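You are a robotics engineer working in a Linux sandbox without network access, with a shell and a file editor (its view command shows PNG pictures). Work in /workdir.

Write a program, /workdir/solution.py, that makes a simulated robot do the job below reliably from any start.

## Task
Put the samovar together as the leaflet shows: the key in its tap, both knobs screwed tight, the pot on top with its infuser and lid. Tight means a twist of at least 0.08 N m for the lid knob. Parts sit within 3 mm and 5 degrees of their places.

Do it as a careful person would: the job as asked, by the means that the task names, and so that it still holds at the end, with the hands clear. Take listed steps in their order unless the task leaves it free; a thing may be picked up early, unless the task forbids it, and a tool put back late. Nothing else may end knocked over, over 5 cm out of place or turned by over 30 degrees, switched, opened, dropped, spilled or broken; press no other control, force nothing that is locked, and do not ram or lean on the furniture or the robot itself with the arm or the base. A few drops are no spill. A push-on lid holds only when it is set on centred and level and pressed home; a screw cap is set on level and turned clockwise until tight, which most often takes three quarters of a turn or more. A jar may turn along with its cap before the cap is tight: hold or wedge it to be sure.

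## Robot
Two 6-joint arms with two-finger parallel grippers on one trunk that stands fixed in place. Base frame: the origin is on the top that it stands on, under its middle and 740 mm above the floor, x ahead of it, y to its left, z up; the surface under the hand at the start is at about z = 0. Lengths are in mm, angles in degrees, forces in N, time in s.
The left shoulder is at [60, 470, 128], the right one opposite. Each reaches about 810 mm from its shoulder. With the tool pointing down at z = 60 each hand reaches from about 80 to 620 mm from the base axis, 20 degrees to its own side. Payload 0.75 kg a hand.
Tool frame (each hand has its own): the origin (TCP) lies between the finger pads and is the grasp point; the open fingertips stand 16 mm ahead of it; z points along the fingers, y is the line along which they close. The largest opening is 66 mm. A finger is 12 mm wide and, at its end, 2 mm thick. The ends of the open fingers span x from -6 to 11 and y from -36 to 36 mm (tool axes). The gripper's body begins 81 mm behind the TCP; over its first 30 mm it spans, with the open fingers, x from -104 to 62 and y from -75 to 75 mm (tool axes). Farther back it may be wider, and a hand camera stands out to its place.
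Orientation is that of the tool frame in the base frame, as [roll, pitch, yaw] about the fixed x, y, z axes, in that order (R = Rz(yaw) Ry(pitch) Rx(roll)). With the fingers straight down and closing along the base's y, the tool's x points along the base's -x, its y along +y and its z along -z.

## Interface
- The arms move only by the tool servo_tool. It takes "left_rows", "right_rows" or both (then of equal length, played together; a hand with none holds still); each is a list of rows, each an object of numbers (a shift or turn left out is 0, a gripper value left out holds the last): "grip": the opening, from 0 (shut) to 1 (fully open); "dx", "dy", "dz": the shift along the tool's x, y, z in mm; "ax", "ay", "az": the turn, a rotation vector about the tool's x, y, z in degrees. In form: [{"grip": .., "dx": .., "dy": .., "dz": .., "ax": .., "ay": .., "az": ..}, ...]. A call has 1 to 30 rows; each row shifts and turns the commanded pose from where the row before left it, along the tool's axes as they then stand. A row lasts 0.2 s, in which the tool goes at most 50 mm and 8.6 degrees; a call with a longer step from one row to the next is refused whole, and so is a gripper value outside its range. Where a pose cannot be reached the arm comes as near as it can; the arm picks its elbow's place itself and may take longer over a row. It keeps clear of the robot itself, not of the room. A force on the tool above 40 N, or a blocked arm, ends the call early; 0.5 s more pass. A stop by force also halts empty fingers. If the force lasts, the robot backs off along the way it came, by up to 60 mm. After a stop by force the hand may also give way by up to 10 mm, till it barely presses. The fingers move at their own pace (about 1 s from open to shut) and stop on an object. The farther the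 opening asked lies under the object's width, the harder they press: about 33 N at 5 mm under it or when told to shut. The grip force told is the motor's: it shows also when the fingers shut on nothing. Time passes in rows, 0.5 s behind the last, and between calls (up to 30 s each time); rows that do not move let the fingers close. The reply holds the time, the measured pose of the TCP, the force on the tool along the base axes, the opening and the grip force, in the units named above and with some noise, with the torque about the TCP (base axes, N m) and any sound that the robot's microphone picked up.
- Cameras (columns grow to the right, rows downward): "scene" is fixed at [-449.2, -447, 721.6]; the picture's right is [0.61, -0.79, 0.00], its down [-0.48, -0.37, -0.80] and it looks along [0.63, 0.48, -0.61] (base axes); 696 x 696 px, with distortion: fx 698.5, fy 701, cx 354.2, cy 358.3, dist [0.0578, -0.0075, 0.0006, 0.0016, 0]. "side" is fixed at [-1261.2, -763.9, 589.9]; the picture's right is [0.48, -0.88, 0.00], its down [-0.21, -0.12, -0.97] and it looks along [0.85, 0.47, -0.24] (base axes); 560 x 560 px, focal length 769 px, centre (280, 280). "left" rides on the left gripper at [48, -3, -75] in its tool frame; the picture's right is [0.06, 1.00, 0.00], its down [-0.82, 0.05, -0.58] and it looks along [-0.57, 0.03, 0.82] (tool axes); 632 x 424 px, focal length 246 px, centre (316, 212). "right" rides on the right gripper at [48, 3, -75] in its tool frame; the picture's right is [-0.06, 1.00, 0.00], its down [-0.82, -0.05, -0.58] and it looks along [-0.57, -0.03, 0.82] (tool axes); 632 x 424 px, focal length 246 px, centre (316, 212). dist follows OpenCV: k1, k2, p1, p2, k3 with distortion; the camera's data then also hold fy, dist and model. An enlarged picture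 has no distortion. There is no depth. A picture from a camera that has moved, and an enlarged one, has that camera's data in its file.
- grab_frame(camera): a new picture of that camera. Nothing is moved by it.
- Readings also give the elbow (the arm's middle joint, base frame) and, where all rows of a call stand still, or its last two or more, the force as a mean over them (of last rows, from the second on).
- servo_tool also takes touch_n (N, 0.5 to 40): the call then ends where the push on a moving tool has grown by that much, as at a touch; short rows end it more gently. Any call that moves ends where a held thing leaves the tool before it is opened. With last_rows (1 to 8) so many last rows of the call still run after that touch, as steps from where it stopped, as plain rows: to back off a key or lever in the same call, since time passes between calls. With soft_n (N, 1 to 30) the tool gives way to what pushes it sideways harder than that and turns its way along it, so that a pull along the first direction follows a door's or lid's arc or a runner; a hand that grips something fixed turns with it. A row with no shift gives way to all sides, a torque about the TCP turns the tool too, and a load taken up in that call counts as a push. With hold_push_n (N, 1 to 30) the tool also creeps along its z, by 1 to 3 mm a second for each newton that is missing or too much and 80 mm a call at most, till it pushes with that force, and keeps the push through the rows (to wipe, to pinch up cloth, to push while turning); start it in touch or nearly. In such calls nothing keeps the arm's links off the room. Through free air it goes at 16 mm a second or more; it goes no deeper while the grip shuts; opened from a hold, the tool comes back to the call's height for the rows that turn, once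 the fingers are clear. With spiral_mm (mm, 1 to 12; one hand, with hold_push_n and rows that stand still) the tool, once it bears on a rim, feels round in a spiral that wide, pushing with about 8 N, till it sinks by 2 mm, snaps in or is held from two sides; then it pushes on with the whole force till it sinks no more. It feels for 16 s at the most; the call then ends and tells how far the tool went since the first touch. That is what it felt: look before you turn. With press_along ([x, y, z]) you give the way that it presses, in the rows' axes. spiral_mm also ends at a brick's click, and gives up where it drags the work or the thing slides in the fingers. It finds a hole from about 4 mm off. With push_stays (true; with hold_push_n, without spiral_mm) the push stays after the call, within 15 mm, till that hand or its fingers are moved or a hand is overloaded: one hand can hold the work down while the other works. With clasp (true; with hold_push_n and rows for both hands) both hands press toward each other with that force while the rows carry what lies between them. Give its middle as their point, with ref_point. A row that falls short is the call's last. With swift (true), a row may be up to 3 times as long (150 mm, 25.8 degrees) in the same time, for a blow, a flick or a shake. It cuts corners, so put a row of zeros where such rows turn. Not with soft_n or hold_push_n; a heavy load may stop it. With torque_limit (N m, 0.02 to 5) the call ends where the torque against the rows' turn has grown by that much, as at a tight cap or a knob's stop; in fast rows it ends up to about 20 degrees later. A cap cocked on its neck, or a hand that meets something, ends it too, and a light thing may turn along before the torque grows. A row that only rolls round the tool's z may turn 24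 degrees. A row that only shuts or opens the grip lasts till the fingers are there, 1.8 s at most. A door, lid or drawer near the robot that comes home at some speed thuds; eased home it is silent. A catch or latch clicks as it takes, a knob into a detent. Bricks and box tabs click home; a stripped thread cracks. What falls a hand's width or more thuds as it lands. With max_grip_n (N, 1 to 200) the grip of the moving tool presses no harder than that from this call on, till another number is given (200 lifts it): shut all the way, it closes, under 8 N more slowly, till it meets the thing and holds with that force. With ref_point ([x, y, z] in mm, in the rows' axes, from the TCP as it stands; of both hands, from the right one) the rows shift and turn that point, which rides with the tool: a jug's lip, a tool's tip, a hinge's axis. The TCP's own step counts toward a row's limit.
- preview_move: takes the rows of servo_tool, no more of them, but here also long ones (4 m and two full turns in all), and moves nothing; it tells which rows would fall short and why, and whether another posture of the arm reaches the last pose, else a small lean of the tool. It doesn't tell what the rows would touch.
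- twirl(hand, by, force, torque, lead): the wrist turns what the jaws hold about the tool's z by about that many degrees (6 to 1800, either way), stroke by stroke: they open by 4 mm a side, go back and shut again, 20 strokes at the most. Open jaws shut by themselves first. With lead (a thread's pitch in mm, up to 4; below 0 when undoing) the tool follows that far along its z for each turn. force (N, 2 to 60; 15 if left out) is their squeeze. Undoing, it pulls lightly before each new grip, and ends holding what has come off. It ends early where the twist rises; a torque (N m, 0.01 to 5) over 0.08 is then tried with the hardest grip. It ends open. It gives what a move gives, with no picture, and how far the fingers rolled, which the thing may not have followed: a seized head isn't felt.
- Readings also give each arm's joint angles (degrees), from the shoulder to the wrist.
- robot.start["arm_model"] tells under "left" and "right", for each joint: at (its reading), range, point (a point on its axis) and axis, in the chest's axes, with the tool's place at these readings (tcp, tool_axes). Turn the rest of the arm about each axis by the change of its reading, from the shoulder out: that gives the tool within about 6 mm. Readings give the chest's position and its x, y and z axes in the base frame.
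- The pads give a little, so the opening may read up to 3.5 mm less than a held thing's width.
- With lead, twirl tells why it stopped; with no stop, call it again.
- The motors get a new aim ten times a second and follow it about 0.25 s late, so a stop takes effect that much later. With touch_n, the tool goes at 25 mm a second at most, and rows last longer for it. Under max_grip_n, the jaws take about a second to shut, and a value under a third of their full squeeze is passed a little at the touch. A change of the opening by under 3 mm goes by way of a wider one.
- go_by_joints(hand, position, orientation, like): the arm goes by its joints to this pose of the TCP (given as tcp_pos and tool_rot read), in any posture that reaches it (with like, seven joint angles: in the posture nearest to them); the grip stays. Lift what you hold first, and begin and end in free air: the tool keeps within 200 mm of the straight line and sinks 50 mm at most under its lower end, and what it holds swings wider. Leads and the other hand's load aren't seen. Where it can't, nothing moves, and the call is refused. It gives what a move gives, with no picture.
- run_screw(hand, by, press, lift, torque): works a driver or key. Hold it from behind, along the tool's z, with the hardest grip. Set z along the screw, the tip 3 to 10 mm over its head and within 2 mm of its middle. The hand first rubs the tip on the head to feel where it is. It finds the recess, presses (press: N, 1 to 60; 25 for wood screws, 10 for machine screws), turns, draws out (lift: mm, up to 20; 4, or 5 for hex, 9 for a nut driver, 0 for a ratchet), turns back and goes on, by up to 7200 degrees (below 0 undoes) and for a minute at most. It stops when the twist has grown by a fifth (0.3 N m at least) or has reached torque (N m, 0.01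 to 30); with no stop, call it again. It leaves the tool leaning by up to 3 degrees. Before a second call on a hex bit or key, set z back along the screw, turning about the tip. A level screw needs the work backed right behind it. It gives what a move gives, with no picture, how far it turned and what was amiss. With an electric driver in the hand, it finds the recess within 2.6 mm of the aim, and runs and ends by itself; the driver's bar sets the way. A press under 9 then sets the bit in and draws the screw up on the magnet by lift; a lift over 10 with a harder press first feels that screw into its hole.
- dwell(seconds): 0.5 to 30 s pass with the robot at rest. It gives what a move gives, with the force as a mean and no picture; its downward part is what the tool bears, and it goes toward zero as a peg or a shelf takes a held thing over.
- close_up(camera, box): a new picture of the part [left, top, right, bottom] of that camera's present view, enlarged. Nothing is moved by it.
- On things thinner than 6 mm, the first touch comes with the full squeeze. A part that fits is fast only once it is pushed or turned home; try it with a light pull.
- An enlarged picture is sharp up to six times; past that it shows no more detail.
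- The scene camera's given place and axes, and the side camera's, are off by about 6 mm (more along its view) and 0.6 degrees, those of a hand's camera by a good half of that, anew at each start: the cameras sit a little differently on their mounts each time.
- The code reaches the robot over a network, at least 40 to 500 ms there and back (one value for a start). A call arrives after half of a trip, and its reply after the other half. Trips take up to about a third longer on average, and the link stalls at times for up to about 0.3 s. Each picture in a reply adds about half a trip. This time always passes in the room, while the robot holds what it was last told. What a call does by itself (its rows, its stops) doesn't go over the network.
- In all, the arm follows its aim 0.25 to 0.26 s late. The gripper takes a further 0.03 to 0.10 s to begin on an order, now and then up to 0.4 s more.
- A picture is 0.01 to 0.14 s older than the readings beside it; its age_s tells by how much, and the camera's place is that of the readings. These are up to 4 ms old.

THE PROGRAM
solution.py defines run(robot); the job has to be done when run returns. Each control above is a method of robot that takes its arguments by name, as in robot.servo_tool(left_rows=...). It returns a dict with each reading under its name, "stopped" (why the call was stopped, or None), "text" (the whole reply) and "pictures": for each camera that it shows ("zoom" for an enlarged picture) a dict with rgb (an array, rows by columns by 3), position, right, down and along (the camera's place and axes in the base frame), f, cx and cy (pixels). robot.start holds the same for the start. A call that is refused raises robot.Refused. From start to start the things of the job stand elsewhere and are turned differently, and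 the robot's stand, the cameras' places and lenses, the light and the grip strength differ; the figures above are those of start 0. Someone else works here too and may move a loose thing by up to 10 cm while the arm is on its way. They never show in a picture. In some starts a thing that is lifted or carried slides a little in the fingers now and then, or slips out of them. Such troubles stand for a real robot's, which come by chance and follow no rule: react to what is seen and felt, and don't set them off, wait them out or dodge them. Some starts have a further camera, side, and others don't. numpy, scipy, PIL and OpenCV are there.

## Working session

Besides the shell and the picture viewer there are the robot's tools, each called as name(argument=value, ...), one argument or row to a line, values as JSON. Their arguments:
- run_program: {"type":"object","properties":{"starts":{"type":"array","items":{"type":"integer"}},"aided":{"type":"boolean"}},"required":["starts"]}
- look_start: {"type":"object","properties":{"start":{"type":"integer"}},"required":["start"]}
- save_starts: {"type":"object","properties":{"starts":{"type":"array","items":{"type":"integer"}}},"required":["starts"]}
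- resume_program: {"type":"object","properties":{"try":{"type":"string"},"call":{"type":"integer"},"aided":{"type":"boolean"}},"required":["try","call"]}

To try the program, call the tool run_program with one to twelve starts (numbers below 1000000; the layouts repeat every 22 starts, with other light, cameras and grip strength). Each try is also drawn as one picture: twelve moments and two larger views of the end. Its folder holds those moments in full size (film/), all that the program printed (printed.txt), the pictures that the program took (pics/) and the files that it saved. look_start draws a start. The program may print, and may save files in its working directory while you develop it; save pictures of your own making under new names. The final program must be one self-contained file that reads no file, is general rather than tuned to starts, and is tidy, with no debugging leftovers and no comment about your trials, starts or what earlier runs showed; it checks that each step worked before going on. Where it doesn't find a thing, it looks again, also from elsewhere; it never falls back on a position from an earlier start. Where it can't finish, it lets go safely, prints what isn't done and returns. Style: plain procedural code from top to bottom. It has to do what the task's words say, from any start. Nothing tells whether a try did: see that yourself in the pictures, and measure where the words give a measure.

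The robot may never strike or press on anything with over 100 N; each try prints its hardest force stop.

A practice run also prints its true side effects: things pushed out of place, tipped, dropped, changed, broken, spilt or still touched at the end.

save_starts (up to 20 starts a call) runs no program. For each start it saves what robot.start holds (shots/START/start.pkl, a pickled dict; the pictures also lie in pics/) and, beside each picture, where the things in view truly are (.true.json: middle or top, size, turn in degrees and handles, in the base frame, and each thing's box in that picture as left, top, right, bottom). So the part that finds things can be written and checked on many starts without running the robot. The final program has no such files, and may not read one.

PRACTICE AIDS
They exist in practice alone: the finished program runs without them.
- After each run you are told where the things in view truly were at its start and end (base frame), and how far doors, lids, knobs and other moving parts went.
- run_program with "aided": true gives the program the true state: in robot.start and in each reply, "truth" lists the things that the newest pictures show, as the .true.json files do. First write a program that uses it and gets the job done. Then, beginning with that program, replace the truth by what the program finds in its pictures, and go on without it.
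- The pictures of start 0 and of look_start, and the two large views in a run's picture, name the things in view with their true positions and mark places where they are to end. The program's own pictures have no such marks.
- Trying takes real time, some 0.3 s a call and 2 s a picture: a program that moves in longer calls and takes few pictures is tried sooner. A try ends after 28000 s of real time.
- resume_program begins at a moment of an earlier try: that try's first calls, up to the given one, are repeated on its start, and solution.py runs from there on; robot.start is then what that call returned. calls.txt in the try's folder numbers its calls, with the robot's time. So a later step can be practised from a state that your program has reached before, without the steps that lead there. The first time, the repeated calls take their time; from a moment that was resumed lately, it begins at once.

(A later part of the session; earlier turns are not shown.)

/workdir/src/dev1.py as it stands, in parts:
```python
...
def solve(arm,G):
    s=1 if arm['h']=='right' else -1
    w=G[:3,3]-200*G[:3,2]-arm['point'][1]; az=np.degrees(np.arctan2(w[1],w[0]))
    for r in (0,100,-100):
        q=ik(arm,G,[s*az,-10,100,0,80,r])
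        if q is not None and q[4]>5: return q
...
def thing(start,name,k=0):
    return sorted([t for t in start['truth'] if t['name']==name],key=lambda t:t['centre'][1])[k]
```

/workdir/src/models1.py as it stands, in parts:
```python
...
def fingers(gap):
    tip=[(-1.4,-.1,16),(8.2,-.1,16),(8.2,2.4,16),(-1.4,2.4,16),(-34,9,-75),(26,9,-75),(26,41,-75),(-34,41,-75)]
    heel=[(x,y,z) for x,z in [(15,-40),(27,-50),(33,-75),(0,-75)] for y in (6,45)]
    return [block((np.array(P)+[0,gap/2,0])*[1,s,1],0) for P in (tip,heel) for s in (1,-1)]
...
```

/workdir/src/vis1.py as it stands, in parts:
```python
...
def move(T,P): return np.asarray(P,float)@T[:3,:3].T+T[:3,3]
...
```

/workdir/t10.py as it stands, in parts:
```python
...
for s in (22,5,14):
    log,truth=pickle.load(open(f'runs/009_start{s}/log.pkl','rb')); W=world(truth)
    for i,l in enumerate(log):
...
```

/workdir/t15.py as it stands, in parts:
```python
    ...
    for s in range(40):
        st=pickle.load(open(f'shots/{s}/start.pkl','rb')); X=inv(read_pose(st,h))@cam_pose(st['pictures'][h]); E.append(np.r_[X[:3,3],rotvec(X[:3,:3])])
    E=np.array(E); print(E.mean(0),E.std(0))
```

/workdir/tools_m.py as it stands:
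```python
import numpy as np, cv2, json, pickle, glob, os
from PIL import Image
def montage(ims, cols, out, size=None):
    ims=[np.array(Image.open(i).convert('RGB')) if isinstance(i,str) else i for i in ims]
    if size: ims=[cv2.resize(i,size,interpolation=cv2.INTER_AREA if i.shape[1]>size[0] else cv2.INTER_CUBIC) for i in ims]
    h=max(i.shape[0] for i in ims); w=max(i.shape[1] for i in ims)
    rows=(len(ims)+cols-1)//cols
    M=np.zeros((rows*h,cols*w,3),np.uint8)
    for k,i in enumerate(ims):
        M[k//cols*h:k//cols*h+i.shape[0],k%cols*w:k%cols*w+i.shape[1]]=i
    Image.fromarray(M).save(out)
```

```bash
mkdir -p /workdir/p && cd /workdir/p && cat > 1_geometry.py <<'E'
"""Puts the samovar together in the leaflet's order.

The hand cameras find each part by fitting its outline to the picture. One Kalman filter takes in
every fit and keeps the parts' poses, the cameras' mounts and the errors of the arms' readings.
Each part is gripped, measured in the hand, lowered onto its seat and checked by a further look.
Lengths are in mm, angles in degrees; a pose is a 4 x 4 matrix, a twist is (shift, turn).
"""
import cv2
import numpy as np
from scipy.ndimage import gaussian_filter1d
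from scipy.spatial import ConvexHull
from scipy.spatial.transform import Rotation


# ---------------------------------------------------------------- poses

def rot(turn):
    """Rotation matrix of a rotation vector."""
    return cv2.Rodrigues(np.radians(np.asarray(turn, float)))[0]


def pose(shift=(0, 0, 0), turn=(0, 0, 0)):
    T = np.eye(4)
    T[:3, :3], T[:3, 3] = rot(turn), shift
    return T


def inv(T):
    back = np.eye(4)
    back[:3, :3], back[:3, 3] = T[:3, :3].T, -T[:3, :3].T @ T[:3, 3]
    return back


def twisted(T, twist):
    return T @ pose(twist[:3], twist[3:])


def between(A, B):
    """The twist, in A's axes, that takes A to B."""
    D = inv(A) @ B
    return np.r_[D[:3, 3], Rotation.from_matrix(D[:3, :3]).as_rotvec(degrees=True)]


def adjoint(T):
    """Turns a small twist of the frame T into the same motion told in T's parent frame."""
    A = np.zeros((6, 6))
    A[:3, :3] = A[3:, 3:] = T[:3, :3]
    A[:3, 3:] = np.radians(np.cross(T[:3, 3], T[:3, :3].T).T)
    return A


def moved(T, points):
    return np.asarray(points, float) @ T[:3, :3].T + T[:3, 3]


def unit(v):
    return v / np.maximum(np.linalg.norm(v, axis=-1, keepdims=True), 1e-9)


def heading(T):
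    return np.degrees(np.arctan2(T[1, 0] - T[0, 1], T[0, 0] + T[1, 1]))


def lean(T):
    return np.degrees(np.arccos(np.clip(T[2, 2], -1, 1)))


def spread(*sigmas):
    return np.diag(np.square(np.array(sigmas, float)))


def pointing(point, azimuth, tilt):
    """Tool pose with the fingers down, leaning toward the azimuth, the camera on the lower side."""
    return pose(point, (0, 0, azimuth)) @ pose(turn=(0, 180 - tilt, 0))


E
cat > 2_parts.py <<'E'
# ---------------------------------------------------------------- shapes of the parts

def lathe(profile, at=(0, 0, 0), turn=(0, 0, 0), weight=1.0):
    """Solid of revolution from (radius, height) corners; a third number weights a visible crease."""
    rows = np.array([(*corner, 0)[:3] for corner in profile], float)
    return dict(profile=rows[:, :2], crease=rows[:, 2], frame=pose(at, turn), weight=weight)


def block(corners, weight=1.0):
    """Convex solid; with weight 0 it only hides what lies behind it."""
    hull = ConvexHull(corners)
    ridges = [(face[k - 1], face[k - 2], f, g) for f, face in enumerate(hull.simplices)
              for k, g in enumerate(hull.neighbors[f]) if g > f]
    return dict(corners=hull.points, planes=hull.equations, ridges=ridges, frame=pose(), weight=weight)


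def tube(path):
    """Bent tube through (x, z, radius) points."""
    return [lathe([(r0, 0), (r1, np.hypot(x1 - x0, z1 - z0))], (x0, 0, z0),
                  (0, np.degrees(np.arctan2(x1 - x0, z1 - z0)), 0))
            for (x0, z0, r0), (x1, z1, r1) in zip(path, path[1:])]


def finger_edges(gap):
    """The sharp edges by which a hand camera sees its own fingers."""
    lines = np.array([[(-1.4, -0.1, 16.0), (8.2, -0.1, 16.1)], [(-1.4, -0.1, 16.0), (-19.9, 5.0, -35)],
                      [(8.2, 2.4, 16.1), (15.55, 17.75, -20)]]) + (0, gap / 2, 0)
    return [dict(lines=np.r_[lines, lines * (1, -1, 1)], frame=pose(), weight=1.0)]


def hand_solids(gap):
    tip = [(x, y, 17) for x in (-2, 9) for y in (-0.6, 3)] + [(x, y, -75) for x in (-34, 27) for y in (8, 42)]
    heel = [(x, y, z) for x, z in ((15, -40), (27, -50), (33, -75), (0, -75)) for y in (6, 45)]
    body = [(x, y, z) for x in (-104, 35) for y in (-75, 75) for z in (-81, -200)]
    return [block(body, 0)] + [block((np.array(corners) + (0, gap / 2, 0)) * (1, side, 1), 0)
                               for corners in (tip, heel) for side in (1, -1)]


HANDLE = [(0, -21.7), (5.5, -21.7), (7.7, -19.3), (7.7, 19.3), (5.5, 21.7), (0, 21.7)]
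STUD = [(0, 10), (2.2, 10), (2.2, 18.7), (1.4, 19.5, .5), (0, 19.5)]
BLADE = [(6.1, 32.75), (15.8, 38.5), (15.8, 50.6), (1.5, 58.5)]
HOLDER = lathe([(0, -4), (11.9, -4), (11.9, 20.8, .5), (10.9, 21.8, .5), (0, 21.8)])
KNOB = dict(
    shape=[lathe([(0, 0), (7.8, 0), (7.8, 10.7, .3), (11, 14.9, .3), (11, 24.7, .5), (8, 27.8, .5), (0, 27.8)])],
    bulk=[(0, 0, 11, 0, 28)], paint=[('dark', 6, 21)], size=11, symmetry=0,
    grip=(0, 0, 21), pad=(0, 0, 9), width=22, support='lid', entry=9.3)

# shape: solids for the cameras. bulk: upright cylinders (x, y, radius, foot, top) to keep clear of.
# paint: rings (colour, radius, height) inside the outline. size: radius of the main outline.
# symmetry: turn after which it looks the same, 0 if round. grip: the point held, pad: the same point
# in the tool's frame. seat: its place on the support. entry: height over the seat where they first meet.
PARTS = {
    'body': dict(
        shape=[lathe([(0, 55), (38, 55), (64, 69.4), (73.9, 86.4), (78.3, 109), (79.3, 147.8), (79.7, 151.6),
                      (79.7, 162.4), (73, 173.8), (73, 176.1), (73.8, 181.9, .3), (69.2, 182, .5), (67.7, 179.9),
                      (67.7, 171.2, .5), (74.8, 160), (74.8, 110.1), (58, 70), (0, 70)]),
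               lathe(HANDLE, (103.3, 0, 154.1), (90, 0, 0)), lathe(HANDLE, (-103.3, 0, 154.1), (90, 0, 0)),
               lathe([(0, 0), (10.9, 0), (10.9, 27), (0, 27)], (0, -115.5, 74))],
        bulk=[(0, 0, 80, 0, 165), (0, 0, 75, 0, 182), (0, -95, 8, 80, 96), (0, -115.5, 11, 70, 101),
              (0, -140, 12, 55, 92)] + [(x, y, 14, 145, 163) for x in (-98, 98) for y in (-18, 0, 18)],
        paint=[('brass', 55, 150)], size=75, symmetry=360),
    'tap': dict(
        shape=[lathe([(0, -30), (8, -30), (10.9, -27), (10.9, -1.2, .5), (10, 0, .5), (8, 0, .5), (6.5, -1.6, .5),
                      (5.8, -22), (0, -22)]),
               lathe([(0, -41), (5.7, -41), (5.7, -15), (0, -15)], (0, 0, -12), (90, 0, 0))],
        bulk=[], size=11, symmetry=360, support='body', seat=(0, -115.5, 101)),
    'key': dict(
        shape=[lathe([(0, 0), (5, 0), (6, 22), (9.9, 22, .5), (9.9, 25, .5), (8.3, 26.6, .5), (0, 26.6)]),
               block([(side * x, y, z) for x, z in BLADE for side in (1, -1) for y in (-4, 4)])],
        bulk=[(0, 0, 6, 0, 22), (0, 0, 16, 22, 59)], paint=[('dark', 2, 46), ('dark', 2, 52)], size=12, symmetry=180,
        grip=(0, 0, 46), pad=(3, 0, 9), width=31.6, support='tap', seat=(0, 0, -22), entry=22),
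    'lid': dict(
        shape=[lathe([(22.1, 0), (65.5, 0), (67.5, 2.4), (67.5, 7.5), (73.5, 7.5, .3), (73.5, 9, .5),
                      (72.4, 10.2, .5), (38, 10.2, .5), (29, 22.2, .5), (25, 22.2, .5), (25, 42.2, .5),
                      (24, 43.2, .5), (22, 43.2, .5), (22, 10, .3), (22.1, 0)]),
               lathe(STUD, (55.7, 0, 0), weight=2), lathe(STUD, (-55.7, 0, 0), weight=2),
               lathe([(0, 10), (6.9, 10, .5), (6.9, 16.3, .5), (3.8, 19.7, .5), (0, 19.7)], (0, -55.7, 0), weight=2)],
        bulk=[(0, 0, 73.5, 0, 10), (0, 0, 33, 10, 20), (0, 0, 25, 20, 43), (0, -55.7, 7, 10, 20)],
        paint=[('brass', 48, 10), ('brass', 66, 10)], size=73, symmetry=360,
        grip=(0, 0, 35), pad=(3, 0, 8), width=50, support='body', seat=(0, 0, 174.5), entry=7.5),
    'left knob': dict(KNOB, seat=(-55.7, 0, 10.2)),
    'right knob': dict(KNOB, seat=(55.7, 0, 10.2)),
    'crown': dict(
        shape=[lathe([(25.7, 0), (28.5, 0, .5), (28.5, 18.8), (39.1, 18.8), (40.9, 22.1, .5), (40.9, 38.7, .5),
                      (39.8, 39.7, .5), (38.8, 39.7, .5), (37.8, 38.7, .5), (37.8, 22.6), (25.7, 22.6, .5),
                      (25.7, 0, .5)])],
        bulk=[(0, 0, 28.5, 0, 19), (0, 0, 41, 19, 40)], paint=[('brass', 33, 27)], size=41, symmetry=0,
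        grip=(0, 39.3, 33), pad=(3, 0, 9), width=3.1, support='lid', seat=(0, 0, 22.2), entry=21),
    'pot': dict(
        shape=[lathe([(0, 0), (28.5, 0), (29.7, 2.7), (44, 34.7), (44.9, 47.3), (42.2, 58.1), (27.3, 71, .5),
                      (27.3, 79.9, .3), (24.1, 79.9, .5), (24.1, 67.5), (40, 50), (25, 4), (0, 4)])]
        + tube([(40.6, 30.1, 9.5), (60.1, 41.75, 6.5), (63.25, 59.5, 5.5), (70.6, 70.75, 4.5)])
        + tube([(-40.6, 58, 4.3), (-60.75, 62, 4.3), (-68.75, 56, 4.3), (-68.9, 40, 4.3), (-59.5, 35.25, 4.5),
                (-42.5, 30.6, 4.4)]),
        bulk=[(0, 0, 30, 0, 15), (0, 0, 45, 15, 62), (0, 0, 27.3, 62, 80), (55, 0, 10, 25, 62), (68, 0, 8, 45, 76),
              (-52, 0, 8, 28, 66), (-66, 0, 8, 32, 66)],
        paint=[('white', 35, 64)], size=45, symmetry=360,
        grip=(0, 0, 77), pad=(3, 0, 12), width=54.6, support='crown', seat=(0, 0, 22.6), entry=17),
    'infuser': dict(
        shape=[lathe([(0, 0), (21, 0), (23, 2.5), (23, 43.3), (27.2, 43.3), (27.2, 44.5, .5), (21.9, 44.5, .5),
                      (20.7, 43.2, .5), (20.7, 3, .3), (0, 3)])],
        bulk=[(0, 0, 23, 0, 43), (0, 0, 27.2, 43, 44.5)], paint=[('grey', 24.5, 44.5)], size=27, symmetry=0,
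        grip=(0, 0, 44), pad=(3, 0, 11), width=54.4, support='pot', seat=(0, 0, 36.6), entry=43.3),
    'pot lid': dict(
        shape=[lathe([(0, 0), (19, 0), (19, 6.5), (27.5, 6.5, .5), (27.5, 8.7, .5), (18, 12), (4.2, 15.5, .3),
                      (4.2, 18.5), (5, 18.5), (7.3, 21.5), (7.3, 30, .5), (4.6, 32.4, .5), (0, 32.4)])],
        bulk=[(0, 0, 19, 0, 6), (0, 0, 27.5, 6, 12), (0, 0, 7.3, 12, 33)],
        paint=[('white', 20, 11), ('blue', 3, 27)], size=27, symmetry=0,
        grip=(0, 0, 26), pad=(3, 0, 9), width=14.6, support='infuser', seat=(0, 0, 38), entry=6.5),
}
TRAY_FLOOR, HOLDER_FLOOR = 4.2, 8.2
HANDS = ('left', 'right')
SIDE = dict(left=1, right=-1)
OTHER = dict(left='right', right='left')


E
cat > 3_outline.py <<'E'
# ---------------------------------------------------------------- outlines in a picture
# An edge point is a row: place (3), direction along the edge (3), outward normal (3), weight.

def line_points(a, b, normal, step):
    count = int(round(np.linalg.norm(b - a) / step))
    share = (np.arange(count) + 0.5) / max(count, 1)
    return np.c_[a + share[:, None] * (b - a), np.tile(np.r_[unit(b - a), normal, 1], (count, 1))]


def lathe_edges(solid, eye, step):
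    profile = solid['profile']
    run = np.diff(profile, axis=0)
    normals = unit(np.c_[run[:, 1], -run[:, 0]])
    away, bearing = np.hypot(*eye[:2]), np.arctan2(eye[1], eye[0])
    rows = []
    for i, (r, z) in enumerate(profile):
        if r < 0.1 or (i == len(run) and np.allclose(profile[0], profile[-1])):
            continue
        count = int(np.clip(2 * np.pi * r / step, 12, 240))
        angle = (np.arange(count) + 0.5) * 2 * np.pi / count
        sides = normals[i - 1], normals[i % len(run)]
        before, after = [n[0] * (away * np.cos(angle) - r) + n[1] * (eye[2] - z) > 0 for n in sides]
        weight = np.where(before != after, 1.0, solid['crease'][i] * (before & after))
        n, c, s, one = unit(sum(sides)), np.cos(angle + bearing), np.sin(angle + bearing), np.ones(count)
        rows.append(np.c_[r * c, r * s, z * one, -s, c, 0 * one, n[0] * c, n[0] * s, n[1] * one, weight][weight > 0])
    for a, b, n in zip(profile, profile[1:], normals):
        grazing = (a @ n - n[1] * eye[2]) / (n[0] * away + 1e-12)
        if abs(grazing) < 1:
            for angle in (bearing + np.arccos(grazing), bearing - np.arccos(grazing)):
                plane = np.array([(np.cos(angle), np.sin(angle), 0), (0, 0, 1)])
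                rows.append(line_points(a @ plane, b @ plane, n @ plane, step))
    return rows


def solid_edges(solid, eye, step):
    if 'profile' in solid:
        return lathe_edges(solid, eye, step)
    if 'lines' in solid:
        return [line_points(a, b, np.zeros(3), step) for a, b in solid['lines']]
    normals = solid['planes'][:, :3]
    front = normals @ eye + solid['planes'][:, 3] > 0
    return [line_points(solid['corners'][a], solid['corners'][b], unit(normals[f] + normals[g]), step)
            for a, b, f, g in solid['ridges'] if front[f] != front[g]]


def hides(solid, points, eye):
    """Which points the solid hides from the eye; both are given in the solid's frame."""
    rays = eye - points
    if 'lines' in solid:
        return np.zeros(len(points), bool)
    if 'planes' in solid:
        slope = rays @ solid['planes'][:, :3].T + 1e-12
        t = -(points @ solid['planes'][:, :3].T + solid['planes'][:, 3]) / slope
        return np.where(slope < 0, t, 0).max(1, initial=0) < np.where(slope > 0, t, 1).min(1, initial=1)
    corner, run = solid['profile'][:-1], np.diff(solid['profile'], axis=0)
    nr, nz = unit(np.c_[run[:, 1], -run[:, 0]]).T
    level = corner[:, 0] * nr + corner[:, 1] * nz
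    u, v = level - nz * points[:, 2:], -nz * rays[:, 2:]
    a = nr ** 2 * (rays[:, :2] ** 2).sum(1)[:, None] - v * v + 1e-12
    b = nr ** 2 * (points[:, :2] * rays[:, :2]).sum(1)[:, None] - u * v
    c = nr ** 2 * (points[:, :2] ** 2).sum(1)[:, None] - u * u
    root = np.sqrt(np.maximum(b * b - a * c, 0))
    hit = np.zeros(len(points), bool)
    for t in ((root - b) / a, (-root - b) / a):
        r = np.hypot(points[:, :1] + t * rays[:, :1], points[:, 1:2] + t * rays[:, 1:2])
        z = points[:, 2:] + t * rays[:, 2:]
        share = ((r - corner[:, 0]) * run[:, 0] + (z - corner[:, 1]) * run[:, 1]) / (run ** 2).sum(1)
        hit |= ((t > 0) & (t < 1) & (share >= 0) & (share <= 1) & (abs(r * nr + z * nz - level) < 0.01)).any(1)
    return hit


def pixel(picture, points):
    return points[..., :2] / np.maximum(points[..., 2:], 1e-3) * picture['f'] + (picture['cx'], picture['cy'])


def in_view(picture, points, screens):
    """Which points (camera frame) lie in the picture and behind none of the (shape, pose) screens."""
    at = pixel(picture, points)
    seen = (points[:, 2] > 10) & (at > 3).all(1) & (at < np.array(picture['rgb'].shape[1::-1]) - 3).all(1)
    for shape, T in screens:
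        for solid in shape:
            back = inv(T @ solid['frame'])
            seen[seen] = ~hides(solid, moved(back, points[seen]), back[:3, 3])
    return seen


def outline(picture, shape, T, screens=(), spacing=5):
    """Visible edge points of a shape at the pose T in the camera frame: places, directions, weights."""
    rows = [np.zeros((0, 10))]
    for solid in shape:
        frame = solid['frame']
        eye = inv(T @ frame)[:3, 3]
        middle = (0, 0, solid['profile'][:, 1].mean() if 'profile' in solid else 0)
        for edge in solid_edges(solid, eye, spacing * np.linalg.norm(eye - middle) / picture['f']):
            rows.append(np.c_[moved(frame, edge[:, :3]), edge[:, 3:6] @ frame[:3, :3].T,
                              edge[:, 6:9] @ frame[:3, :3].T, edge[:, 9] * solid['weight']])
    edges = np.vstack(rows)
    edges = edges[in_view(picture, moved(T, edges[:, :3] + 0.2 * edges[:, 6:9]), [(shape, T), *screens])]
    return edges[:, :3], edges[:, 3:6], edges[:, 9]


def project_edges(picture, T, points, directions):
    """Pixels and normals of edge points, and how far a twist of the shape shifts them along the normals."""
    seen = moved(T, points)
    at = pixel(picture, seen)
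    along = unit(pixel(picture, seen + 0.05 * directions @ T[:3, :3].T) - at)
    normal = np.c_[-along[:, 1], along[:, 0]]
    slope = np.c_[normal, -(normal * seen[:, :2]).sum(1) / seen[:, 2]] * picture['f'] / seen[:, 2:] @ T[:3, :3]
    return at, normal, np.c_[slope, np.radians(np.cross(points, slope))]


def reduced(picture, factor):
    """The picture made smaller, with the logarithm of its colours."""
    rgb = cv2.resize(picture['rgb'], None, fx=1 / factor, fy=1 / factor, interpolation=cv2.INTER_AREA)
    return dict(rgb=rgb, log=np.log(rgb.astype(np.float32) + 25), f=picture['f'] / factor,
                cx=picture['cx'] / factor, cy=picture['cy'] / factor)


def edges_across(picture, at, normal, reach):
    """Offsets and strengths (0 to 1) of the picture's edges on short lines across the outline."""
    steps = np.arange(-reach - 4, reach + 5)[:, None]
    colours = 0
    for aside in range(-2, 3):
        line = (at[:, None] - 0.5 + aside * normal[:, None, ::-1] * (1, -1) + steps * normal[:, None]).astype('f4')
        colours += cv2.remap(picture['log'], line, None, cv2.INTER_LINEAR, borderMode=cv2.BORDER_REPLICATE) / 5
    slope = np.linalg.norm(gaussian_filter1d(colours, 0.9, axis=1, order=1), axis=2)[:, 4:-4]
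    before, here, after = slope[:, :-2], slope[:, 1:-1], slope[:, 2:]
    peak = (here > before) & (here >= after)
    height = peak * np.maximum(here - 0.6 * gaussian_filter1d(slope, 3, axis=1)[:, 1:-1] - 0.002, 0)
    offset = np.arange(1 - reach, reach) + peak * 0.5 * (before - after) / np.minimum(before - 2 * here + after, -1e-9)
    return offset, height / (height + 0.015)


def best_twist(strength, slopes, gain, doubt, blur, prior, so_far):
    """Evolves random twists toward the one that lays the outline on the strongest edges."""
    rng = np.random.default_rng(0)
    twists = rng.multivariate_normal(np.zeros(6), doubt, 1200, check_valid='ignore')
    some = rng.permutation(len(gain))[:400]
    strength, slopes, gain = strength[some], slopes[some], gain[some] * len(gain) / len(some)
    middle = strength.shape[1] // 2
    while blur > 0.7:
        soft = strength.copy()
        for k in range(1, min(int(2.5 * blur) + 1, middle)):
            fade = np.exp(-0.5 * (k / blur) ** 2)
            soft[:, k:] = np.maximum(soft[:, k:], fade * strength[:, :-k])
            soft[:, :-k] = np.maximum(soft[:, :-k], fade * strength[:, k:])
        soft[:, [0, -1]] = 0
        for _ in range(2):
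            column = np.clip(np.rint(twists @ slopes.T).astype(int) + middle, 0, 2 * middle)
            total = twists + so_far
            merit = soft[np.arange(len(some)), column] @ gain - 0.5 * (total @ prior * total).sum(1)
            best = twists[np.argsort(-merit)[:120]]
            a, b, c = best[rng.integers(120, size=(3, 1080))]
            twists = np.r_[best, a + (b - c) * rng.uniform(0.1, 0.6, (1080, 1))]
        blur *= 0.7
    return twists[0]


def fit(picture, shape, T, doubt, screens, search=None):
    """Fits a shape expected at T (camera frame) with the covariance doubt, from coarse to fine.

    Returns the twist from T to the fit, its covariance and the share of the outline found.
    """
    prior = np.linalg.inv(doubt)
    search = doubt if search is None else np.linalg.inv(prior + np.linalg.inv(search))
    twist, sharp_rounds = np.zeros(6), 0
    for _ in range(6):
        now = twisted(T, twist)
        points, directions, weight = outline(picture, shape, now, screens)
        if len(points) < 15:
            return np.zeros(6), doubt, 0.0
        slopes = project_edges(picture, now, points, directions)[2]
        stray = np.sqrt((slopes @ search * slopes).sum(1).mean())
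        factor = int(np.clip(stray / 7, 1, 4))
        small, stray = reduced(picture, factor), stray / factor
        at, normal, slopes = project_edges(small, now, points, directions)
        offset, strength = edges_across(small, at, normal, int(np.clip(3 * stray + 4, 6, 60)))
        gain = weight * min(1, 150 / weight.sum())
        step = np.zeros(6)
        if stray > 1.2:
            step = best_twist(strength, slopes, gain, search, max(stray / 3, 1), prior, twist)
        for blur in (1.5, 1.2, 1, 0.8, 0.8, 0.8, 0.8):
            miss = offset - (slopes @ step)[:, None]
            match = strength * np.exp(-0.5 * (miss / blur) ** 2)
            trust = 4 * gain / (match.sum(1) + 0.1)
            known = (slopes.T * trust * match.sum(1)) @ slopes + prior
            step += np.linalg.solve(known, slopes.T @ (trust * (match * miss).sum(1)) - prior @ (twist + step))
        twist = between(T, twisted(now, step))
        sharp_rounds += factor == 1
        if sharp_rounds > 1 and stray < 3:
            break
        search = np.linalg.inv(known) + search * min(0.15, (2.5 / stray) ** 2) * (stray > 4)
    return twist, np.linalg.inv(known), weight @ match.max(1) / weight.sum()


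E
cat > 4_belief.py <<'E'
# ---------------------------------------------------------------- the arms' geometry

LINKS = (0, 305.9, 300, 0, 199.75, 0)
AXES = np.eye(3)[[2, 1, 1, 2, 1, 2]]
LOWEST = np.array([-165, -86, 14, -150, 14, -168])
HIGHEST = np.array([165, 76, 160, 150, 121, 168])


def arm_frames(arm, joints):
    """The frames of the six joints by the readings; the last is the tool's."""
    frames, T = [], pose(arm['shoulder'])
    for angle, axis, length in zip(joints, AXES, LINKS):
        frames.append(T @ pose(turn=angle * axis))
        T = frames[-1] @ pose((0, 0, length))
    return frames


def arm_slopes(frames):
    """Twist of the tool for one degree of each joint."""
    back = inv(frames[-1])
    return np.array([adjoint(back @ frame)[:, 3:] @ axis for frame, axis in zip(frames, AXES)]).T


def arm_joints(arm, T):
    """Joint angles, with elbow and wrist up, that bring the tool to T or stretch toward it."""
    upper, fore = LINKS[1:3]
    x, y, z = T[:3, 3] - LINKS[4] * T[:3, 2] - arm['shoulder']
    elbow = np.arccos(min(1, (x * x + y * y + z * z - upper ** 2 - fore ** 2) / (2 * upper * fore)))
    shoulder = np.arctan2(np.hypot(x, y), z) - np.arctan2(fore * np.sin(elbow), upper + fore * np.cos(elbow))
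    waist, shoulder, elbow = np.degrees([np.arctan2(y, x), shoulder, elbow])
    R = (rot((0, 0, waist)) @ rot((0, shoulder + elbow, 0))).T @ T[:3, :3]
    wrist = np.arctan2(R[1, 2], R[0, 2]), np.arccos(np.clip(R[2, 2], -1, 1)), np.arctan2(R[2, 1], -R[2, 0])
    return np.r_[waist, shoulder, elbow, np.degrees(wrist)]


def read_tool(reply, hand):
    turn = Rotation.from_euler('xyz', reply[hand + '_tool_rot'], degrees=True).as_rotvec(degrees=True)
    return pose(reply[hand + '_tcp_pos'], turn)


def read_camera(picture):
    axes = Rotation.from_matrix(np.array([picture['right'], picture['down'], picture['along']]).T)
    return pose(picture['position'], axes.as_rotvec(degrees=True))


# ---------------------------------------------------------------- what is known, and how well
# Each thing has a pose in its parent's frame and six entries in one common covariance.
# A hand's six entries are the errors of its joint readings.

THINGS = list(PARTS) + [hand + role for hand in HANDS for role in ('', ' stand', ' camera')]
SLOT = {name: slice(6 * i, 6 * i + 6) for i, name in enumerate(THINGS)}


def new_cell(robot):
    cell = dict(robot=robot, pose={}, parent={}, doubt=np.zeros((6 * len(THINGS),) * 2), reply=robot.start)
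    for hand in HANDS:
        tool = read_tool(robot.start, hand)
        shoulder = np.add(robot.start['arm_model'][hand]['point'][1], robot.start['chest position'])
        arm = cell[hand] = dict(shoulder=shoulder, command=tool, error=np.zeros(6), way=np.zeros(6),
                                gap=robot.start[hand + '_finger_gap'],
                                mount=inv(tool) @ read_camera(robot.start['pictures'][hand]))
        arm['joints'] = arm_joints(arm, tool)
        loosen(cell, hand, spread(1.5, 1.2, 1.5, 2.5, 2.2, 2.2))
        base = adjoint(pose(shoulder))
        set_thing(cell, hand + ' stand', None, pose(), base @ spread(3, 3, 3, 0.7, 0.7, 0.3) @ base.T)
        set_thing(cell, hand + ' camera', hand, arm['mount'], spread(2.6, 2.6, 5, 0.35, 0.35, 0.35))
    return cell


def set_thing(cell, name, parent, T, doubt):
    cell['pose'][name], cell['parent'][name] = T, parent
    cell['doubt'][SLOT[name]] = 0
    cell['doubt'][:, SLOT[name]] = 0
    loosen(cell, name, doubt)


def loosen(cell, name, doubt):
    cell['doubt'][SLOT[name], SLOT[name]] += doubt


def locate(cell, name):
    """Pose of a thing over the table, and its twist for a change of each entry of the filter."""
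    if name is None:
        return pose(), np.zeros((6, len(cell['doubt'])))
    if name in HANDS:
        frames = arm_frames(cell[name], cell[name]['joints'] + cell[name]['error'])
        parent, T, own = name + ' stand', frames[-1], arm_slopes(frames)
    else:
        parent, T, own = cell['parent'][name], cell['pose'][name], np.eye(6)
    above, slopes = locate(cell, parent)
    slopes = adjoint(inv(T)) @ slopes
    slopes[:, SLOT[name]] += own
    return above @ T, slopes


def where(cell, name):
    return locate(cell, name)[0]


def relative(cell, origin, name):
    """Like locate, but in the frame of another thing."""
    (A, a_slopes), (B, b_slopes) = locate(cell, origin), locate(cell, name)
    return inv(A) @ B, b_slopes - adjoint(inv(B) @ A) @ a_slopes


def hand_over(cell, name, parent, doubt):
    """Makes a thing ride with another parent from where it is now."""
    T, slopes = relative(cell, parent, name)
    change = np.eye(len(cell['doubt']))
    change[SLOT[name]] = slopes
    cell['doubt'] = change @ cell['doubt'] @ change.T
    cell['pose'][name], cell['parent'][name] = T, parent
    loosen(cell, name, doubt)


def learn(cell, slopes, expected, twist, left):
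    """Kalman update: a pose with the covariance expected was found off by twist, with the covariance left."""
    gain = cell['doubt'] @ slopes.T @ np.linalg.inv(expected)
    doubt = cell['doubt'] - gain @ (expected - left) @ gain.T
    cell['doubt'] = (doubt + doubt.T) / 2
    change = gain @ twist
    for name in cell['pose']:
        cell['pose'][name] = twisted(cell['pose'][name], change[SLOT[name]])
    for hand in HANDS:
        cell[hand]['error'] += change[SLOT[hand]]


def note_joints(cell, hand, T):
    """Takes in a reading of the tool; play and sag make the errors drift as the joints move."""
    joints = arm_joints(cell[hand], T)
    travel = np.abs(joints - cell[hand]['joints'])
    loosen(cell, hand, np.diag((np.minimum(travel, 1) * 0.0008 + travel * 0.0003) * (1, 1, 1, 2, 2, 5)))
    cell[hand]['joints'] = joints


def parts_known(cell):
    return [name for name in PARTS if name in cell['pose']]


def rides_on(cell, name, carrier):
    while name is not None and name != carrier:
        name = cell['parent'].get(name)
    return name == carrier


E
cat > 5_seeing.py <<'E'
# ---------------------------------------------------------------- seeing

GOOD_FIT = 0.42


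def photo(cell, hand, middle=None, radius=0):
    """A picture from a hand camera: the whole view, or a close-up of a ball (camera frame)."""
    if middle is None:
        picture = cell['robot'].grab_frame(camera=hand)['pictures'][hand]
    else:
        whole = cell['robot'].start['pictures'][hand]
        size = np.array(whole['rgb'].shape[1::-1])
        depth = max(middle[2], 30)
        share = radius * whole['f'] * max(np.linalg.norm(middle), 30) / depth ** 2 / (size[1] / 2)
        half = np.clip(share, 1 / 6, 1) * size / 2
        centre = np.clip(pixel(whole, middle), half, size - half)
        box = [int(round(v)) for v in (*(centre - half), *(centre + half))]
        picture = cell['robot'].close_up(camera=hand, box=box)['pictures']['zoom']
    note_joints(cell, hand, read_camera(picture) @ inv(cell[hand]['mount']))
    return picture


def shape_of(cell, name):
    in_holder = name == 'key' and cell['parent'].get(name) is None
    return PARTS[name]['shape'] + [HOLDER] * in_holder


def screens_for(cell, hand, name):
    """The hands and the other parts, as (shape, pose) in a camera's frame."""
    view = inv(where(cell, hand + ' camera'))
    screens = [(hand_solids(cell[h]['gap']), view @ where(cell, h)) for h in HANDS]
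    for other in parts_known(cell):
        if other != name and {other, name} != {'tap', 'body'}:
            screens.append((shape_of(cell, other), view @ where(cell, other)))
    if name == 'tap':
        screens.append((PARTS['body']['shape'][:1], view @ where(cell, 'body')))
    return screens


def sight_doubt(T, middle, across, along, turn):
    """Covariance of a twist of T: across and along the line of sight to a point, and a turn about that point."""
    sight = unit(inv(T)[:3, 3] - middle)
    doubt = np.eye(6) * turn ** 2
    doubt[:3, :3] = across ** 2 * np.eye(3) + along ** 2 * np.outer(sight, sight)
    return adjoint(pose(middle)) @ doubt @ adjoint(pose(middle)).T


def middle_of(name):
    """Middle and radius of a ball round the main outline of a part."""
    radii, heights = PARTS[name]['shape'][0]['profile'].T
    top = max([heights.max()] + [bulk[4] for bulk in PARTS[name]['bulk']])
    wide = max([radii.max()] + [np.hypot(x, y) + r for x, y, r, _, _ in PARTS[name]['bulk']])
    return np.array([0, 0, (heights.min() + top) / 2]), max(wide, (top - heights.min()) / 2)


def match_part(cell, hand, picture, name, search=None):
    """Fits a part where it is expected. Returns the share found and the arguments for learn."""
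    T, slopes = relative(cell, hand + ' camera', name)
    middle = middle_of(name)[0]
    distance, vague = np.linalg.norm(moved(T, middle)), 0.15 / PARTS[name]['size']
    model = sight_doubt(T, middle, 0.15 + 0.001 * distance, distance * (0.002 + vague), 0.15 + np.degrees(vague))
    expected = slopes @ cell['doubt'] @ slopes.T + model
    twist, left, share = fit(picture, shape_of(cell, name), T, expected, screens_for(cell, hand, name), search)
    return share, (slopes, expected, twist, left)


def share_visible(cell, hand, name):
    """How much of a part's outline a hand camera should see."""
    whole = cell['robot'].start['pictures'][hand]
    T = relative(cell, hand + ' camera', name)[0]
    shape = shape_of(cell, name)
    endless = dict(whole, rgb=np.broadcast_to(0, (4000, 4000, 3)), cx=2000, cy=2000)
    seen = outline(whole, shape, T, screens_for(cell, hand, name), 2)[2].sum()
    return seen / max(outline(endless, shape, T, (), 2)[2].sum(), 1)


def look(cell, hand, name):
    """Measures a part in a close-up: True if seen as expected, False if not there, None if out of sight."""
    if share_visible(cell, hand, name) < 0.25:
        return None
    T, slopes = relative(cell, hand + ' camera', name)
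    middle, radius = middle_of(name)
    stray = np.sqrt(np.trace((slopes @ cell['doubt'] @ slopes.T)[:3, :3]))
    picture = photo(cell, hand, moved(T, middle), max(radius + 2 * stray + 5, 55))
    share, finding = match_part(cell, hand, picture, name)
    if share > GOOD_FIT:
        learn(cell, *finding)
    return bool(share > GOOD_FIT)


def look_at_fingers(cell, hand):
    """Measures how the camera sits on the hand."""
    picture = photo(cell, hand, moved(inv(cell[hand]['mount']), (0, 0, -5)), 48)
    T, slopes = relative(cell, hand + ' camera', hand)
    expected = slopes @ cell['doubt'] @ slopes.T + spread(0.15, 0.1, 0.2, 0.2, 0.2, 0.2)
    twist, left, share = fit(picture, finger_edges(cell[hand]['gap']), T, expected, ())
    if share > 0.7:
        learn(cell, slopes, expected, twist, left)
    return share > 0.7


def colour_masks(picture):
    r, g, b = cv2.GaussianBlur(picture['rgb'], (0, 0), 0.8).astype(float).transpose(2, 0, 1) + 1
    most, least = np.max([r, g, b], 0), np.min([r, g, b], 0)
    green = (g > 1.04 * r) & (g > 1.02 * b)
    return dict(green=green, brass=(b < 0.6 * g) & (g < 1.15 * r), blue=b > 1.1 * r,
                white=(least > 0.6 * most) & (most > 95) & ~green, grey=(least > 0.55 * most) & (g < 1.1 * r),
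                dark=(most < 110) & (least > 0.5 * most) & (g < 1.1 * r))


def sample(image, at):
    size = np.array(image.shape[1::-1])
    column, row = np.moveaxis(np.clip(at, 0, size - 1).astype(int), -1, 0)
    return image[row, column]


def ring(radius, height, count=12):
    angle = np.arange(count) * 2 * np.pi / count
    return np.c_[radius * np.cos(angle), radius * np.sin(angle), np.full(count, height)]


def paint_share(picture, masks, view, name, places, screens):
    """For upright parts at these places, the share of their visible paint that has the right colour."""
    shares = []
    for colour, radius, height in PARTS[name]['paint']:
        points = moved(view, places[:, None] + ring(radius, height))
        seen = sample(screens, pixel(picture, points)) & (points[..., 2] > 30)
        shares.append((sample(masks[colour], pixel(picture, points)) & seen).sum(1) / np.maximum(seen.sum(1), 8))
    return np.min(shares, 0)


def edge_maps(picture):
    """For eight directions, how near each pixel is to an edge across that direction."""
    smooth = cv2.GaussianBlur(reduced(picture, 1)['log'], (0, 0), 1)
    dx, dy = cv2.Sobel(smooth, -1, 1, 0) / 8, cv2.Sobel(smooth, -1, 0, 1) / 8
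    slopes = np.array([np.linalg.norm(dx * np.cos(a) + dy * np.sin(a), axis=2) for a in np.arange(8) * np.pi / 8])
    maps = []
    for slope in slopes:
        edge = slope / (slope + 0.04) * (slope > 0.9 * slopes.max(0))
        near = cv2.GaussianBlur(cv2.dilate(edge.astype('f4'), np.ones((3, 3))), (0, 0), 1)
        maps.append(near - 0.7 * cv2.GaussianBlur(near, (0, 0), 6))
    return np.dstack(maps)


def edge_share(picture, maps, shape, T, screens, shifts):
    """How well the outline lies on edges when the shape is shifted by each of the shifts."""
    points, directions, weight = outline(picture, shape, T, screens, 3)
    normal = project_edges(picture, T, points, directions)[1]
    way = np.rint(np.arctan2(normal[:, 1], normal[:, 0]) * 8 / np.pi).astype(int) % 8
    near = sample(maps, pixel(picture, moved(T, shifts[:, None] + points)))
    return near[:, np.arange(len(way)), way] @ weight / (weight.sum() + 10)


def likely_places(cell, hand, picture, name, floor):
    """Places on the table where a whole picture may show the part, the likeliest first."""
    view, screens = inv(where(cell, hand + ' camera')), screens_for(cell, hand, name)
    rows, columns = np.indices(picture['rgb'].shape[:2])
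    rays = np.c_[columns.ravel() - picture['cx'], rows.ravel() - picture['cy'], np.full(rows.size, picture['f'])]
    free = in_view(picture, rays * 150 / picture['f'], screens[HANDS.index(hand):][:1]).reshape(rows.shape)
    masks, maps = colour_masks(picture), edge_maps(picture)
    core = [solid for solid in shape_of(cell, name) if 'profile' in solid and not solid['frame'][:3, 3].any()]
    shifts = np.array([(x, y, 0) for x in np.arange(-19, 20, 2) for y in np.arange(-19, 20, 2)], float)
    found = []
    for x in range(-60, 441, 40):
        for y in range(-480, 481, 40):
            places = shifts + (x, y, floor)
            share = paint_share(picture, masks, view, name, places, free)
            for other in parts_known(cell):
                if other != name and cell['parent'][other] is None:
                    apart = np.linalg.norm(places[:, :2] - where(cell, other)[:2, 3], axis=1)
                    share[apart < 0.8 * (PARTS[name]['size'] + PARTS[other]['size'])] = 0
            good = share > 0.55
            if good.any():
                T = view @ pose((x, y, floor))
                merit = edge_share(picture, maps, core, T, screens, shifts[good]) * share[good]
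                found.append((merit.max(), places[good][merit.argmax()]))
    best = []
    for merit, place in sorted(found, key=lambda item: -item[0]):
        if merit > 0.04 and all(np.linalg.norm(place - other) > 15 for other in best):
            best.append(place)
    return best[:3]


def likely_headings(cell, hand, picture, name, search):
    """Poses of a part, its round core fitted first, at which the rest of it lies best on edges."""
    T, screens = relative(cell, hand + ' camera', name)[0], screens_for(cell, hand, name)
    shape = shape_of(cell, name)
    rest = [solid for solid in shape if 'profile' not in solid or solid['frame'][:3, 3].any()]
    core = [solid for solid in shape if all(solid is not other for other in rest)]
    if name != 'key':
        T = twisted(T, fit(picture, core, T, search, screens)[0])
    small = reduced(picture, 2)
    maps, turns = edge_maps(small), np.arange(0, PARTS[name]['symmetry'], 4)
    merit = np.array([edge_share(small, maps, rest, twisted(T, (0, 0, 0, 0, 0, turn)), screens + [(core, T)],
                                 np.zeros((1, 3)))[0] for turn in turns])
    merit[(merit < np.roll(merit, 1)) | (merit < np.roll(merit, -1))] = -1
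    return turns[np.argsort(-merit)[:3]]


def confirm(cell, hand, name, place):
    """Takes a close-up of a likely place, and keeps the part there if it fits well."""
    middle, radius = middle_of(name)
    vague = spread(40, 40, 0.3 if name in ('body', 'key') else 3, 0.05, 0.05, 8 if PARTS[name]['symmetry'] else 0.01)
    set_thing(cell, name, None, pose(place), vague)
    T = relative(cell, hand + ' camera', name)[0]
    picture = photo(cell, hand, moved(T, middle), max(radius + 15, 55))
    search = sight_doubt(T, middle, 2.5, 0.04 * np.linalg.norm(moved(T, middle)), 3) + spread(0, 0, 0, 0, 0, 4)
    trials = []
    for turn in likely_headings(cell, hand, picture, name, search) if PARTS[name]['symmetry'] else [0]:
        cell['pose'][name] = pose(place, (0, 0, turn))
        T = relative(cell, hand + ' camera', name)[0]
        search = sight_doubt(T, middle, 2.5, 0.04 * np.linalg.norm(moved(T, middle)), 3) + spread(0, 0, 0, 0, 0, 4)
        trials.append((*match_part(cell, hand, picture, name, search), cell['pose'][name]))
    share, finding, cell['pose'][name] = max(trials, key=lambda trial: trial[0])
    if share < GOOD_FIT + 0.08 or share_visible(cell, hand, name) < 0.6:
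        forget(cell, name)
        return False
    learn(cell, *finding)
    if name not in ('body', 'key'):
        rest_on_floor(cell, hand, picture, name)
    return True


def rest_on_floor(cell, hand, picture, name):
    """Tells by the colour round a part whether it stands on a tray or on the table."""
    T = relative(cell, hand + ' camera', name)[0]
    points = moved(T, ring(PARTS[name]['size'] + 5, 0, 36))
    points = points[in_view(picture, points, screens_for(cell, hand, None))]
    green = sample(colour_masks(picture)['green'], pixel(picture, points)).sum() / max(len(points), 1)
    T, slopes = locate(cell, name)
    expected = slopes[2:3] @ cell['doubt'] @ slopes[2:3].T + 0.3 ** 2
    learn(cell, slopes[2:3], expected, np.array([TRAY_FLOOR * (green > 0.3) - T[2, 3]]), np.zeros((1, 1)))


def forget(cell, name):
    del cell['pose'][name], cell['parent'][name]


def spot(cell, hand, names):
    """Searches the present view for those of the parts that are not known."""
    picture = photo(cell, hand)
    for name in names:
        if name not in cell['pose']:
            floor = dict(body=0, key=HOLDER_FLOOR).get(name, TRAY_FLOOR)
            for place in likely_places(cell, hand, picture, name, floor):
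                if confirm(cell, hand, name, place):
                    break


E
```

```text
(no output)
```

```bash
cd /workdir && cat > dev.py <<'E'
import pickle,glob,sys,time,os
os.environ['OPENBLAS_NUM_THREADS']='1'
from tools_m import montage
for f in sorted(glob.glob('/workdir/p/[0-9]_*.py')): exec(compile(open(f).read(),f,'exec'))
np.set_printoptions(precision=2,suppress=True,linewidth=170)
TN={'pot':'flowered samovar pot','pot lid':'china pot lid','crown':'samovar crown','infuser':'tea infuser','left knob':'lid knob','right knob':'lid knob','lid':'samovar lid','key':'tap key','body':'brass samovar'}
def true_poses(truth,name):
    return [pose(t['centre'][:2]+[t['foot_top_z'][0]],(0,0,t['yaw']))@pose((0,35 if name=='body' else 0,0)) for t in truth if t['name']==TN[name]]
def draw(pic,shape,T,screens=(),im=None):
    im=pic['rgb'].copy() if im is None else im
    P,D,w=outline(pic,shape,T,screens)
    for u,a in zip(pixel(pic,moved(T,P)),w): cv2.circle(im,tuple(int(v) for v in np.rint((u-.5)*8)),7,(255,0,255) if a>.9 else (0,255,255),-1,cv2.LINE_AA,3)
    return im
E
cat > t16.py <<'E'
exec(open('dev.py').read())
from types import SimpleNamespace as NS
s=int(sys.argv[1]); log,truth=pickle.load(open(f'runs/009_start{s}/log.pkl','rb')); st=pickle.load(open(f'shots/{s}/start.pkl','rb'))
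_m=match_part; shares=[]
def match_part(cell,hand,picture,name,search=None):
    r=_m(cell,hand,picture,name,search); shares.append(round(r[0],2)); return r
for i in [0,2,4,6,7,15,18,20,23,24,26,28,31,33,38,40]:
    l=log[i]; p=l['p']; h=l['h']
    def cu(camera,box):
        k=424/(box[3]-box[1]); x0=(box[0]+box[2])/2-316/k
        im=cv2.warpAffine(p['rgb'],np.array([[k,0,(.5-x0)*k-.5],[0,k,(.5-box[1])*k-.5]]),(632,424),flags=cv2.INTER_CUBIC)
        return dict(pictures=dict(zoom=dict(p,rgb=im,f=p['f']*k,cx=(p['cx']-x0)*k,cy=(p['cy']-box[1])*k)))
    cell=new_cell(NS(start=st,grab_frame=lambda camera:dict(pictures={h:p}),close_up=cu)); t=time.time()
    note_joints(cell,OTHER[h],read_tool(l['r'],OTHER[h]))
    ok=look_at_fingers(cell,h); out=[]
    names=['body'] if i%23>14 else ['lid','key','left knob','right knob'] if h=='left' else ['pot','crown','pot lid','infuser']
    for n in names:
        shares.clear(); spot(cell,h,[n])
        if n in cell['pose']:
            e=min((between(T,where(cell,n)) for T in true_poses(truth,n)),key=lambda e:np.linalg.norm(e[:3])); out.append(f"{n} {np.round(e[[0,1,2,5]] if PARTS[n]['symmetry'] else e[:3])} {max(shares)}/{len(shares)}")
        else: out.append(f'{n} -- {shares}')
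    print(i,ok,round(time.time()-t),'; '.join(out).replace('np.float64','').replace('.]',']').replace('. ',' ').replace('  ',' '))
E
(python t16.py 5 > v/o1.txt 2>&1 & python t16.py 22 > v/o2.txt 2>&1; wait); cat v/o1.txt v/o2.txt
```

```text
0 True 6 lid [ 1 -5 0 -2] 0.57/3; key [ -3 -6  0 179] 0.53/3; left knob [-3 -5 0] 0.7/1; right knob -- [(0.33), (0.21), (0.24)]
2 True 5 lid [-4 -7 0 -0] 0.55/3; key [ -4  -7  0 -180] 0.5/3; left knob [-4 -6 0] 0.62/1; right knob [-4 -7 0] 0.54/1
4 True 5 lid [-1 -6 0 -1] 0.56/3; key -- [(0.39), (0.32), (0.32), (0.2), (0.19), (0.17), (0.19), (0.2), (0.2)]; left knob [-3 -6 0] 0.53/1; right knob [-4 -4 0] 0.54/1
6 True 6 lid [-1 -6 0 -1] 0.58/3; key -- [(0.21), (0.16), (0.18), (0.2), (0.2), (0.2), (0.18), (0.18), (0.19)]; left knob [-5 -5 0] 0.58/1; right knob [-5 -3 0] 0.76/1
7 True 7 lid -- [(0.61), (0.54), (0.52), (0.13), (0.12), (0.15), (0.14), (0.13), (0.14)]; key -- [(0.41), (0.31), (0.37), (0.27), (0.25), (0.22), (0.2), (0.2), (0.21)]; left knob [-1 -7 0] 0.53/1; right knob [-0 -5 0] 0.55/1
15 True 3 body [ -0 -9 -0 178] 0.65/3
18 True 3 body -- [(0.73), (0.74), (0.71), (0.54), (0.44), (0.39), (0.25), (0.26), (0.22)]
20 True 2 body [ -4 -6 -0 179] 0.69/3
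23 True 7 pot [-6 -4 0 0] 0.5/3; crown [-4 -3 0] 0.52/1; pot lid [-5 -3 0] 0.78/1; infuser -- [(0.38), (0.18), (0.16)]
24 True 7 pot [-7 -6 0 0] 0.56/3; crown -- [(0.43), (0.13), (0.16)]; pot lid [-6 -5 0] 0.78/1; infuser -- [(0.41), (0.21), (0.18)]
26 True 6 pot [-7 -6 0 0] 0.55/3; crown -- [(0.59), (0.23)]; pot lid [-6 -5 0] 0.58/1; infuser [-4 -7 0] 0.51/1
28 True 7 pot -- [(0.17), (0.17), (0.15), (0.17), (0.18), (0.17), (0.23), (0.21), (0.19)]; crown -- [(0.39), (0.17), (0.15)]; pot lid [-3 -7 0] 0.67/1; infuser -- [(0.36), (0.19), (0.18)]
31 True 5 pot [-6 -5 0 0] 0.6/3; crown -- [(0.16), (0.17), (0.17)]; pot lid -- []; infuser [-2 -5 0] 0.54/1
33 True 6 pot -- [(0.62), (0.58), (0.55), (0.25), (0.27), (0.27), (0.13), (0.14), (0.11)]; crown -- [(0.46), (0.15), (0.14)]; pot lid [-7 -5 0] 0.68/1; infuser -- [(0.43), (0.21), (0.18)]
38 True 2 body [-3 0 0 -0] 0.61/3
40 True 2 body [ -3 -2 -0 180] 0.66/3
0 True 6 lid [-4 2 0 2] 0.66/3; key -- [(0.26), (0.28), (0.23), (0.17), (0.16), (0.15), (0.16), (0.16), (0.16)]; left knob [3 2 0] 0.69/1; right knob -- [(0.34), (0.18), (0.17)]
2 True 5 lid [ 2 -1 0 2] 0.55/3; key [  8  0  0 -180] 0.52/6; left knob [ 6 -2 0] 0.57/1; right knob [ 6 -3 0] 0.62/1
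4 True 5 lid [-9 -2 0 2] 0.61/3; key -- [(0.42), (0.3), (0.33), (0.24), (0.26), (0.23), (0.2), (0.21), (0.22)]; left knob [-3 -5 0] 0.56/1; right knob -- [(0.27), (0.29), (0.26)]
6 True 7 lid -- [(0.65), (0.6), (0.54), (0.18), (0.2), (0.18), (0.17), (0.17), (0.16)]; key -- [(0.2), (0.21), (0.17), (0.18), (0.17), (0.18), (0.16), (0.17), (0.16)]; left knob [ 2 -3 0] 0.7/1; right knob -- [(0.31), (0.25), (0.2)]
7 True 6 lid [-4 -3 0 2] 0.65/3; key [  3  -0  0 -178] 0.53/3; left knob [ 1 -2 0] 0.57/2; right knob -- [(0.25), (0.27), (0.21)]
15 True 2 body [-4 8 0 2] 0.67/3
18 True 3 body -- [(0.78), (0.78), (0.69), (0.25), (0.24), (0.24), (0.21), (0.21), (0.22)]
20 True 3 body -- [(0.72), (0.75), (0.67), (0.29), (0.26), (0.25), (0.23), (0.23), (0.22)]
23 True 7 pot [14 20 0 8] 0.53/3; crown -- [(0.46), (0.13), (0.15)]; pot lid [16 24 0] 0.65/1; infuser -- [(0.31), (0.15), (0.13)]
24 True 6 pot [-9 2 0 3] 0.66/3; crown -- [(0.5), (0.15), (0.17)]; pot lid [-4 8 0] 0.79/1; infuser -- [(0.43), (0.25), (0.26)]
26 True 4 pot [-9 3 0 2] 0.52/3; crown [-3 6 0] 0.51/1; pot lid -- []; infuser [-4 2 0] 0.51/1
28 True 6 pot -- [(0.21), (0.23), (0.27), (0.28), (0.27), (0.28), (0.23), (0.25), (0.22)]; crown -- [(0.4), (0.16), (0.15)]; pot lid [-1 8 0] 0.59/1; infuser -- [(0.42), (0.16), (0.19)]
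31 True 6 pot [-8 -1 0 4] 0.54/3; crown -- [(0.16), (0.13), (0.16)]; pot lid -- []; infuser -- [(0.49), (0.12), (0.21)]
33 True 6 pot [-16  8  0  3] 0.6/3; crown -- [(0.46), (0.15), (0.19)]; pot lid [-9 13 0] 0.64/1; infuser -- [(0.43), (0.19), (0.19)]
38 True 2 body [ -7  3  0 -180] 0.64/3
40 True 2 body [ -7  4  0 -179] 0.67/3
```

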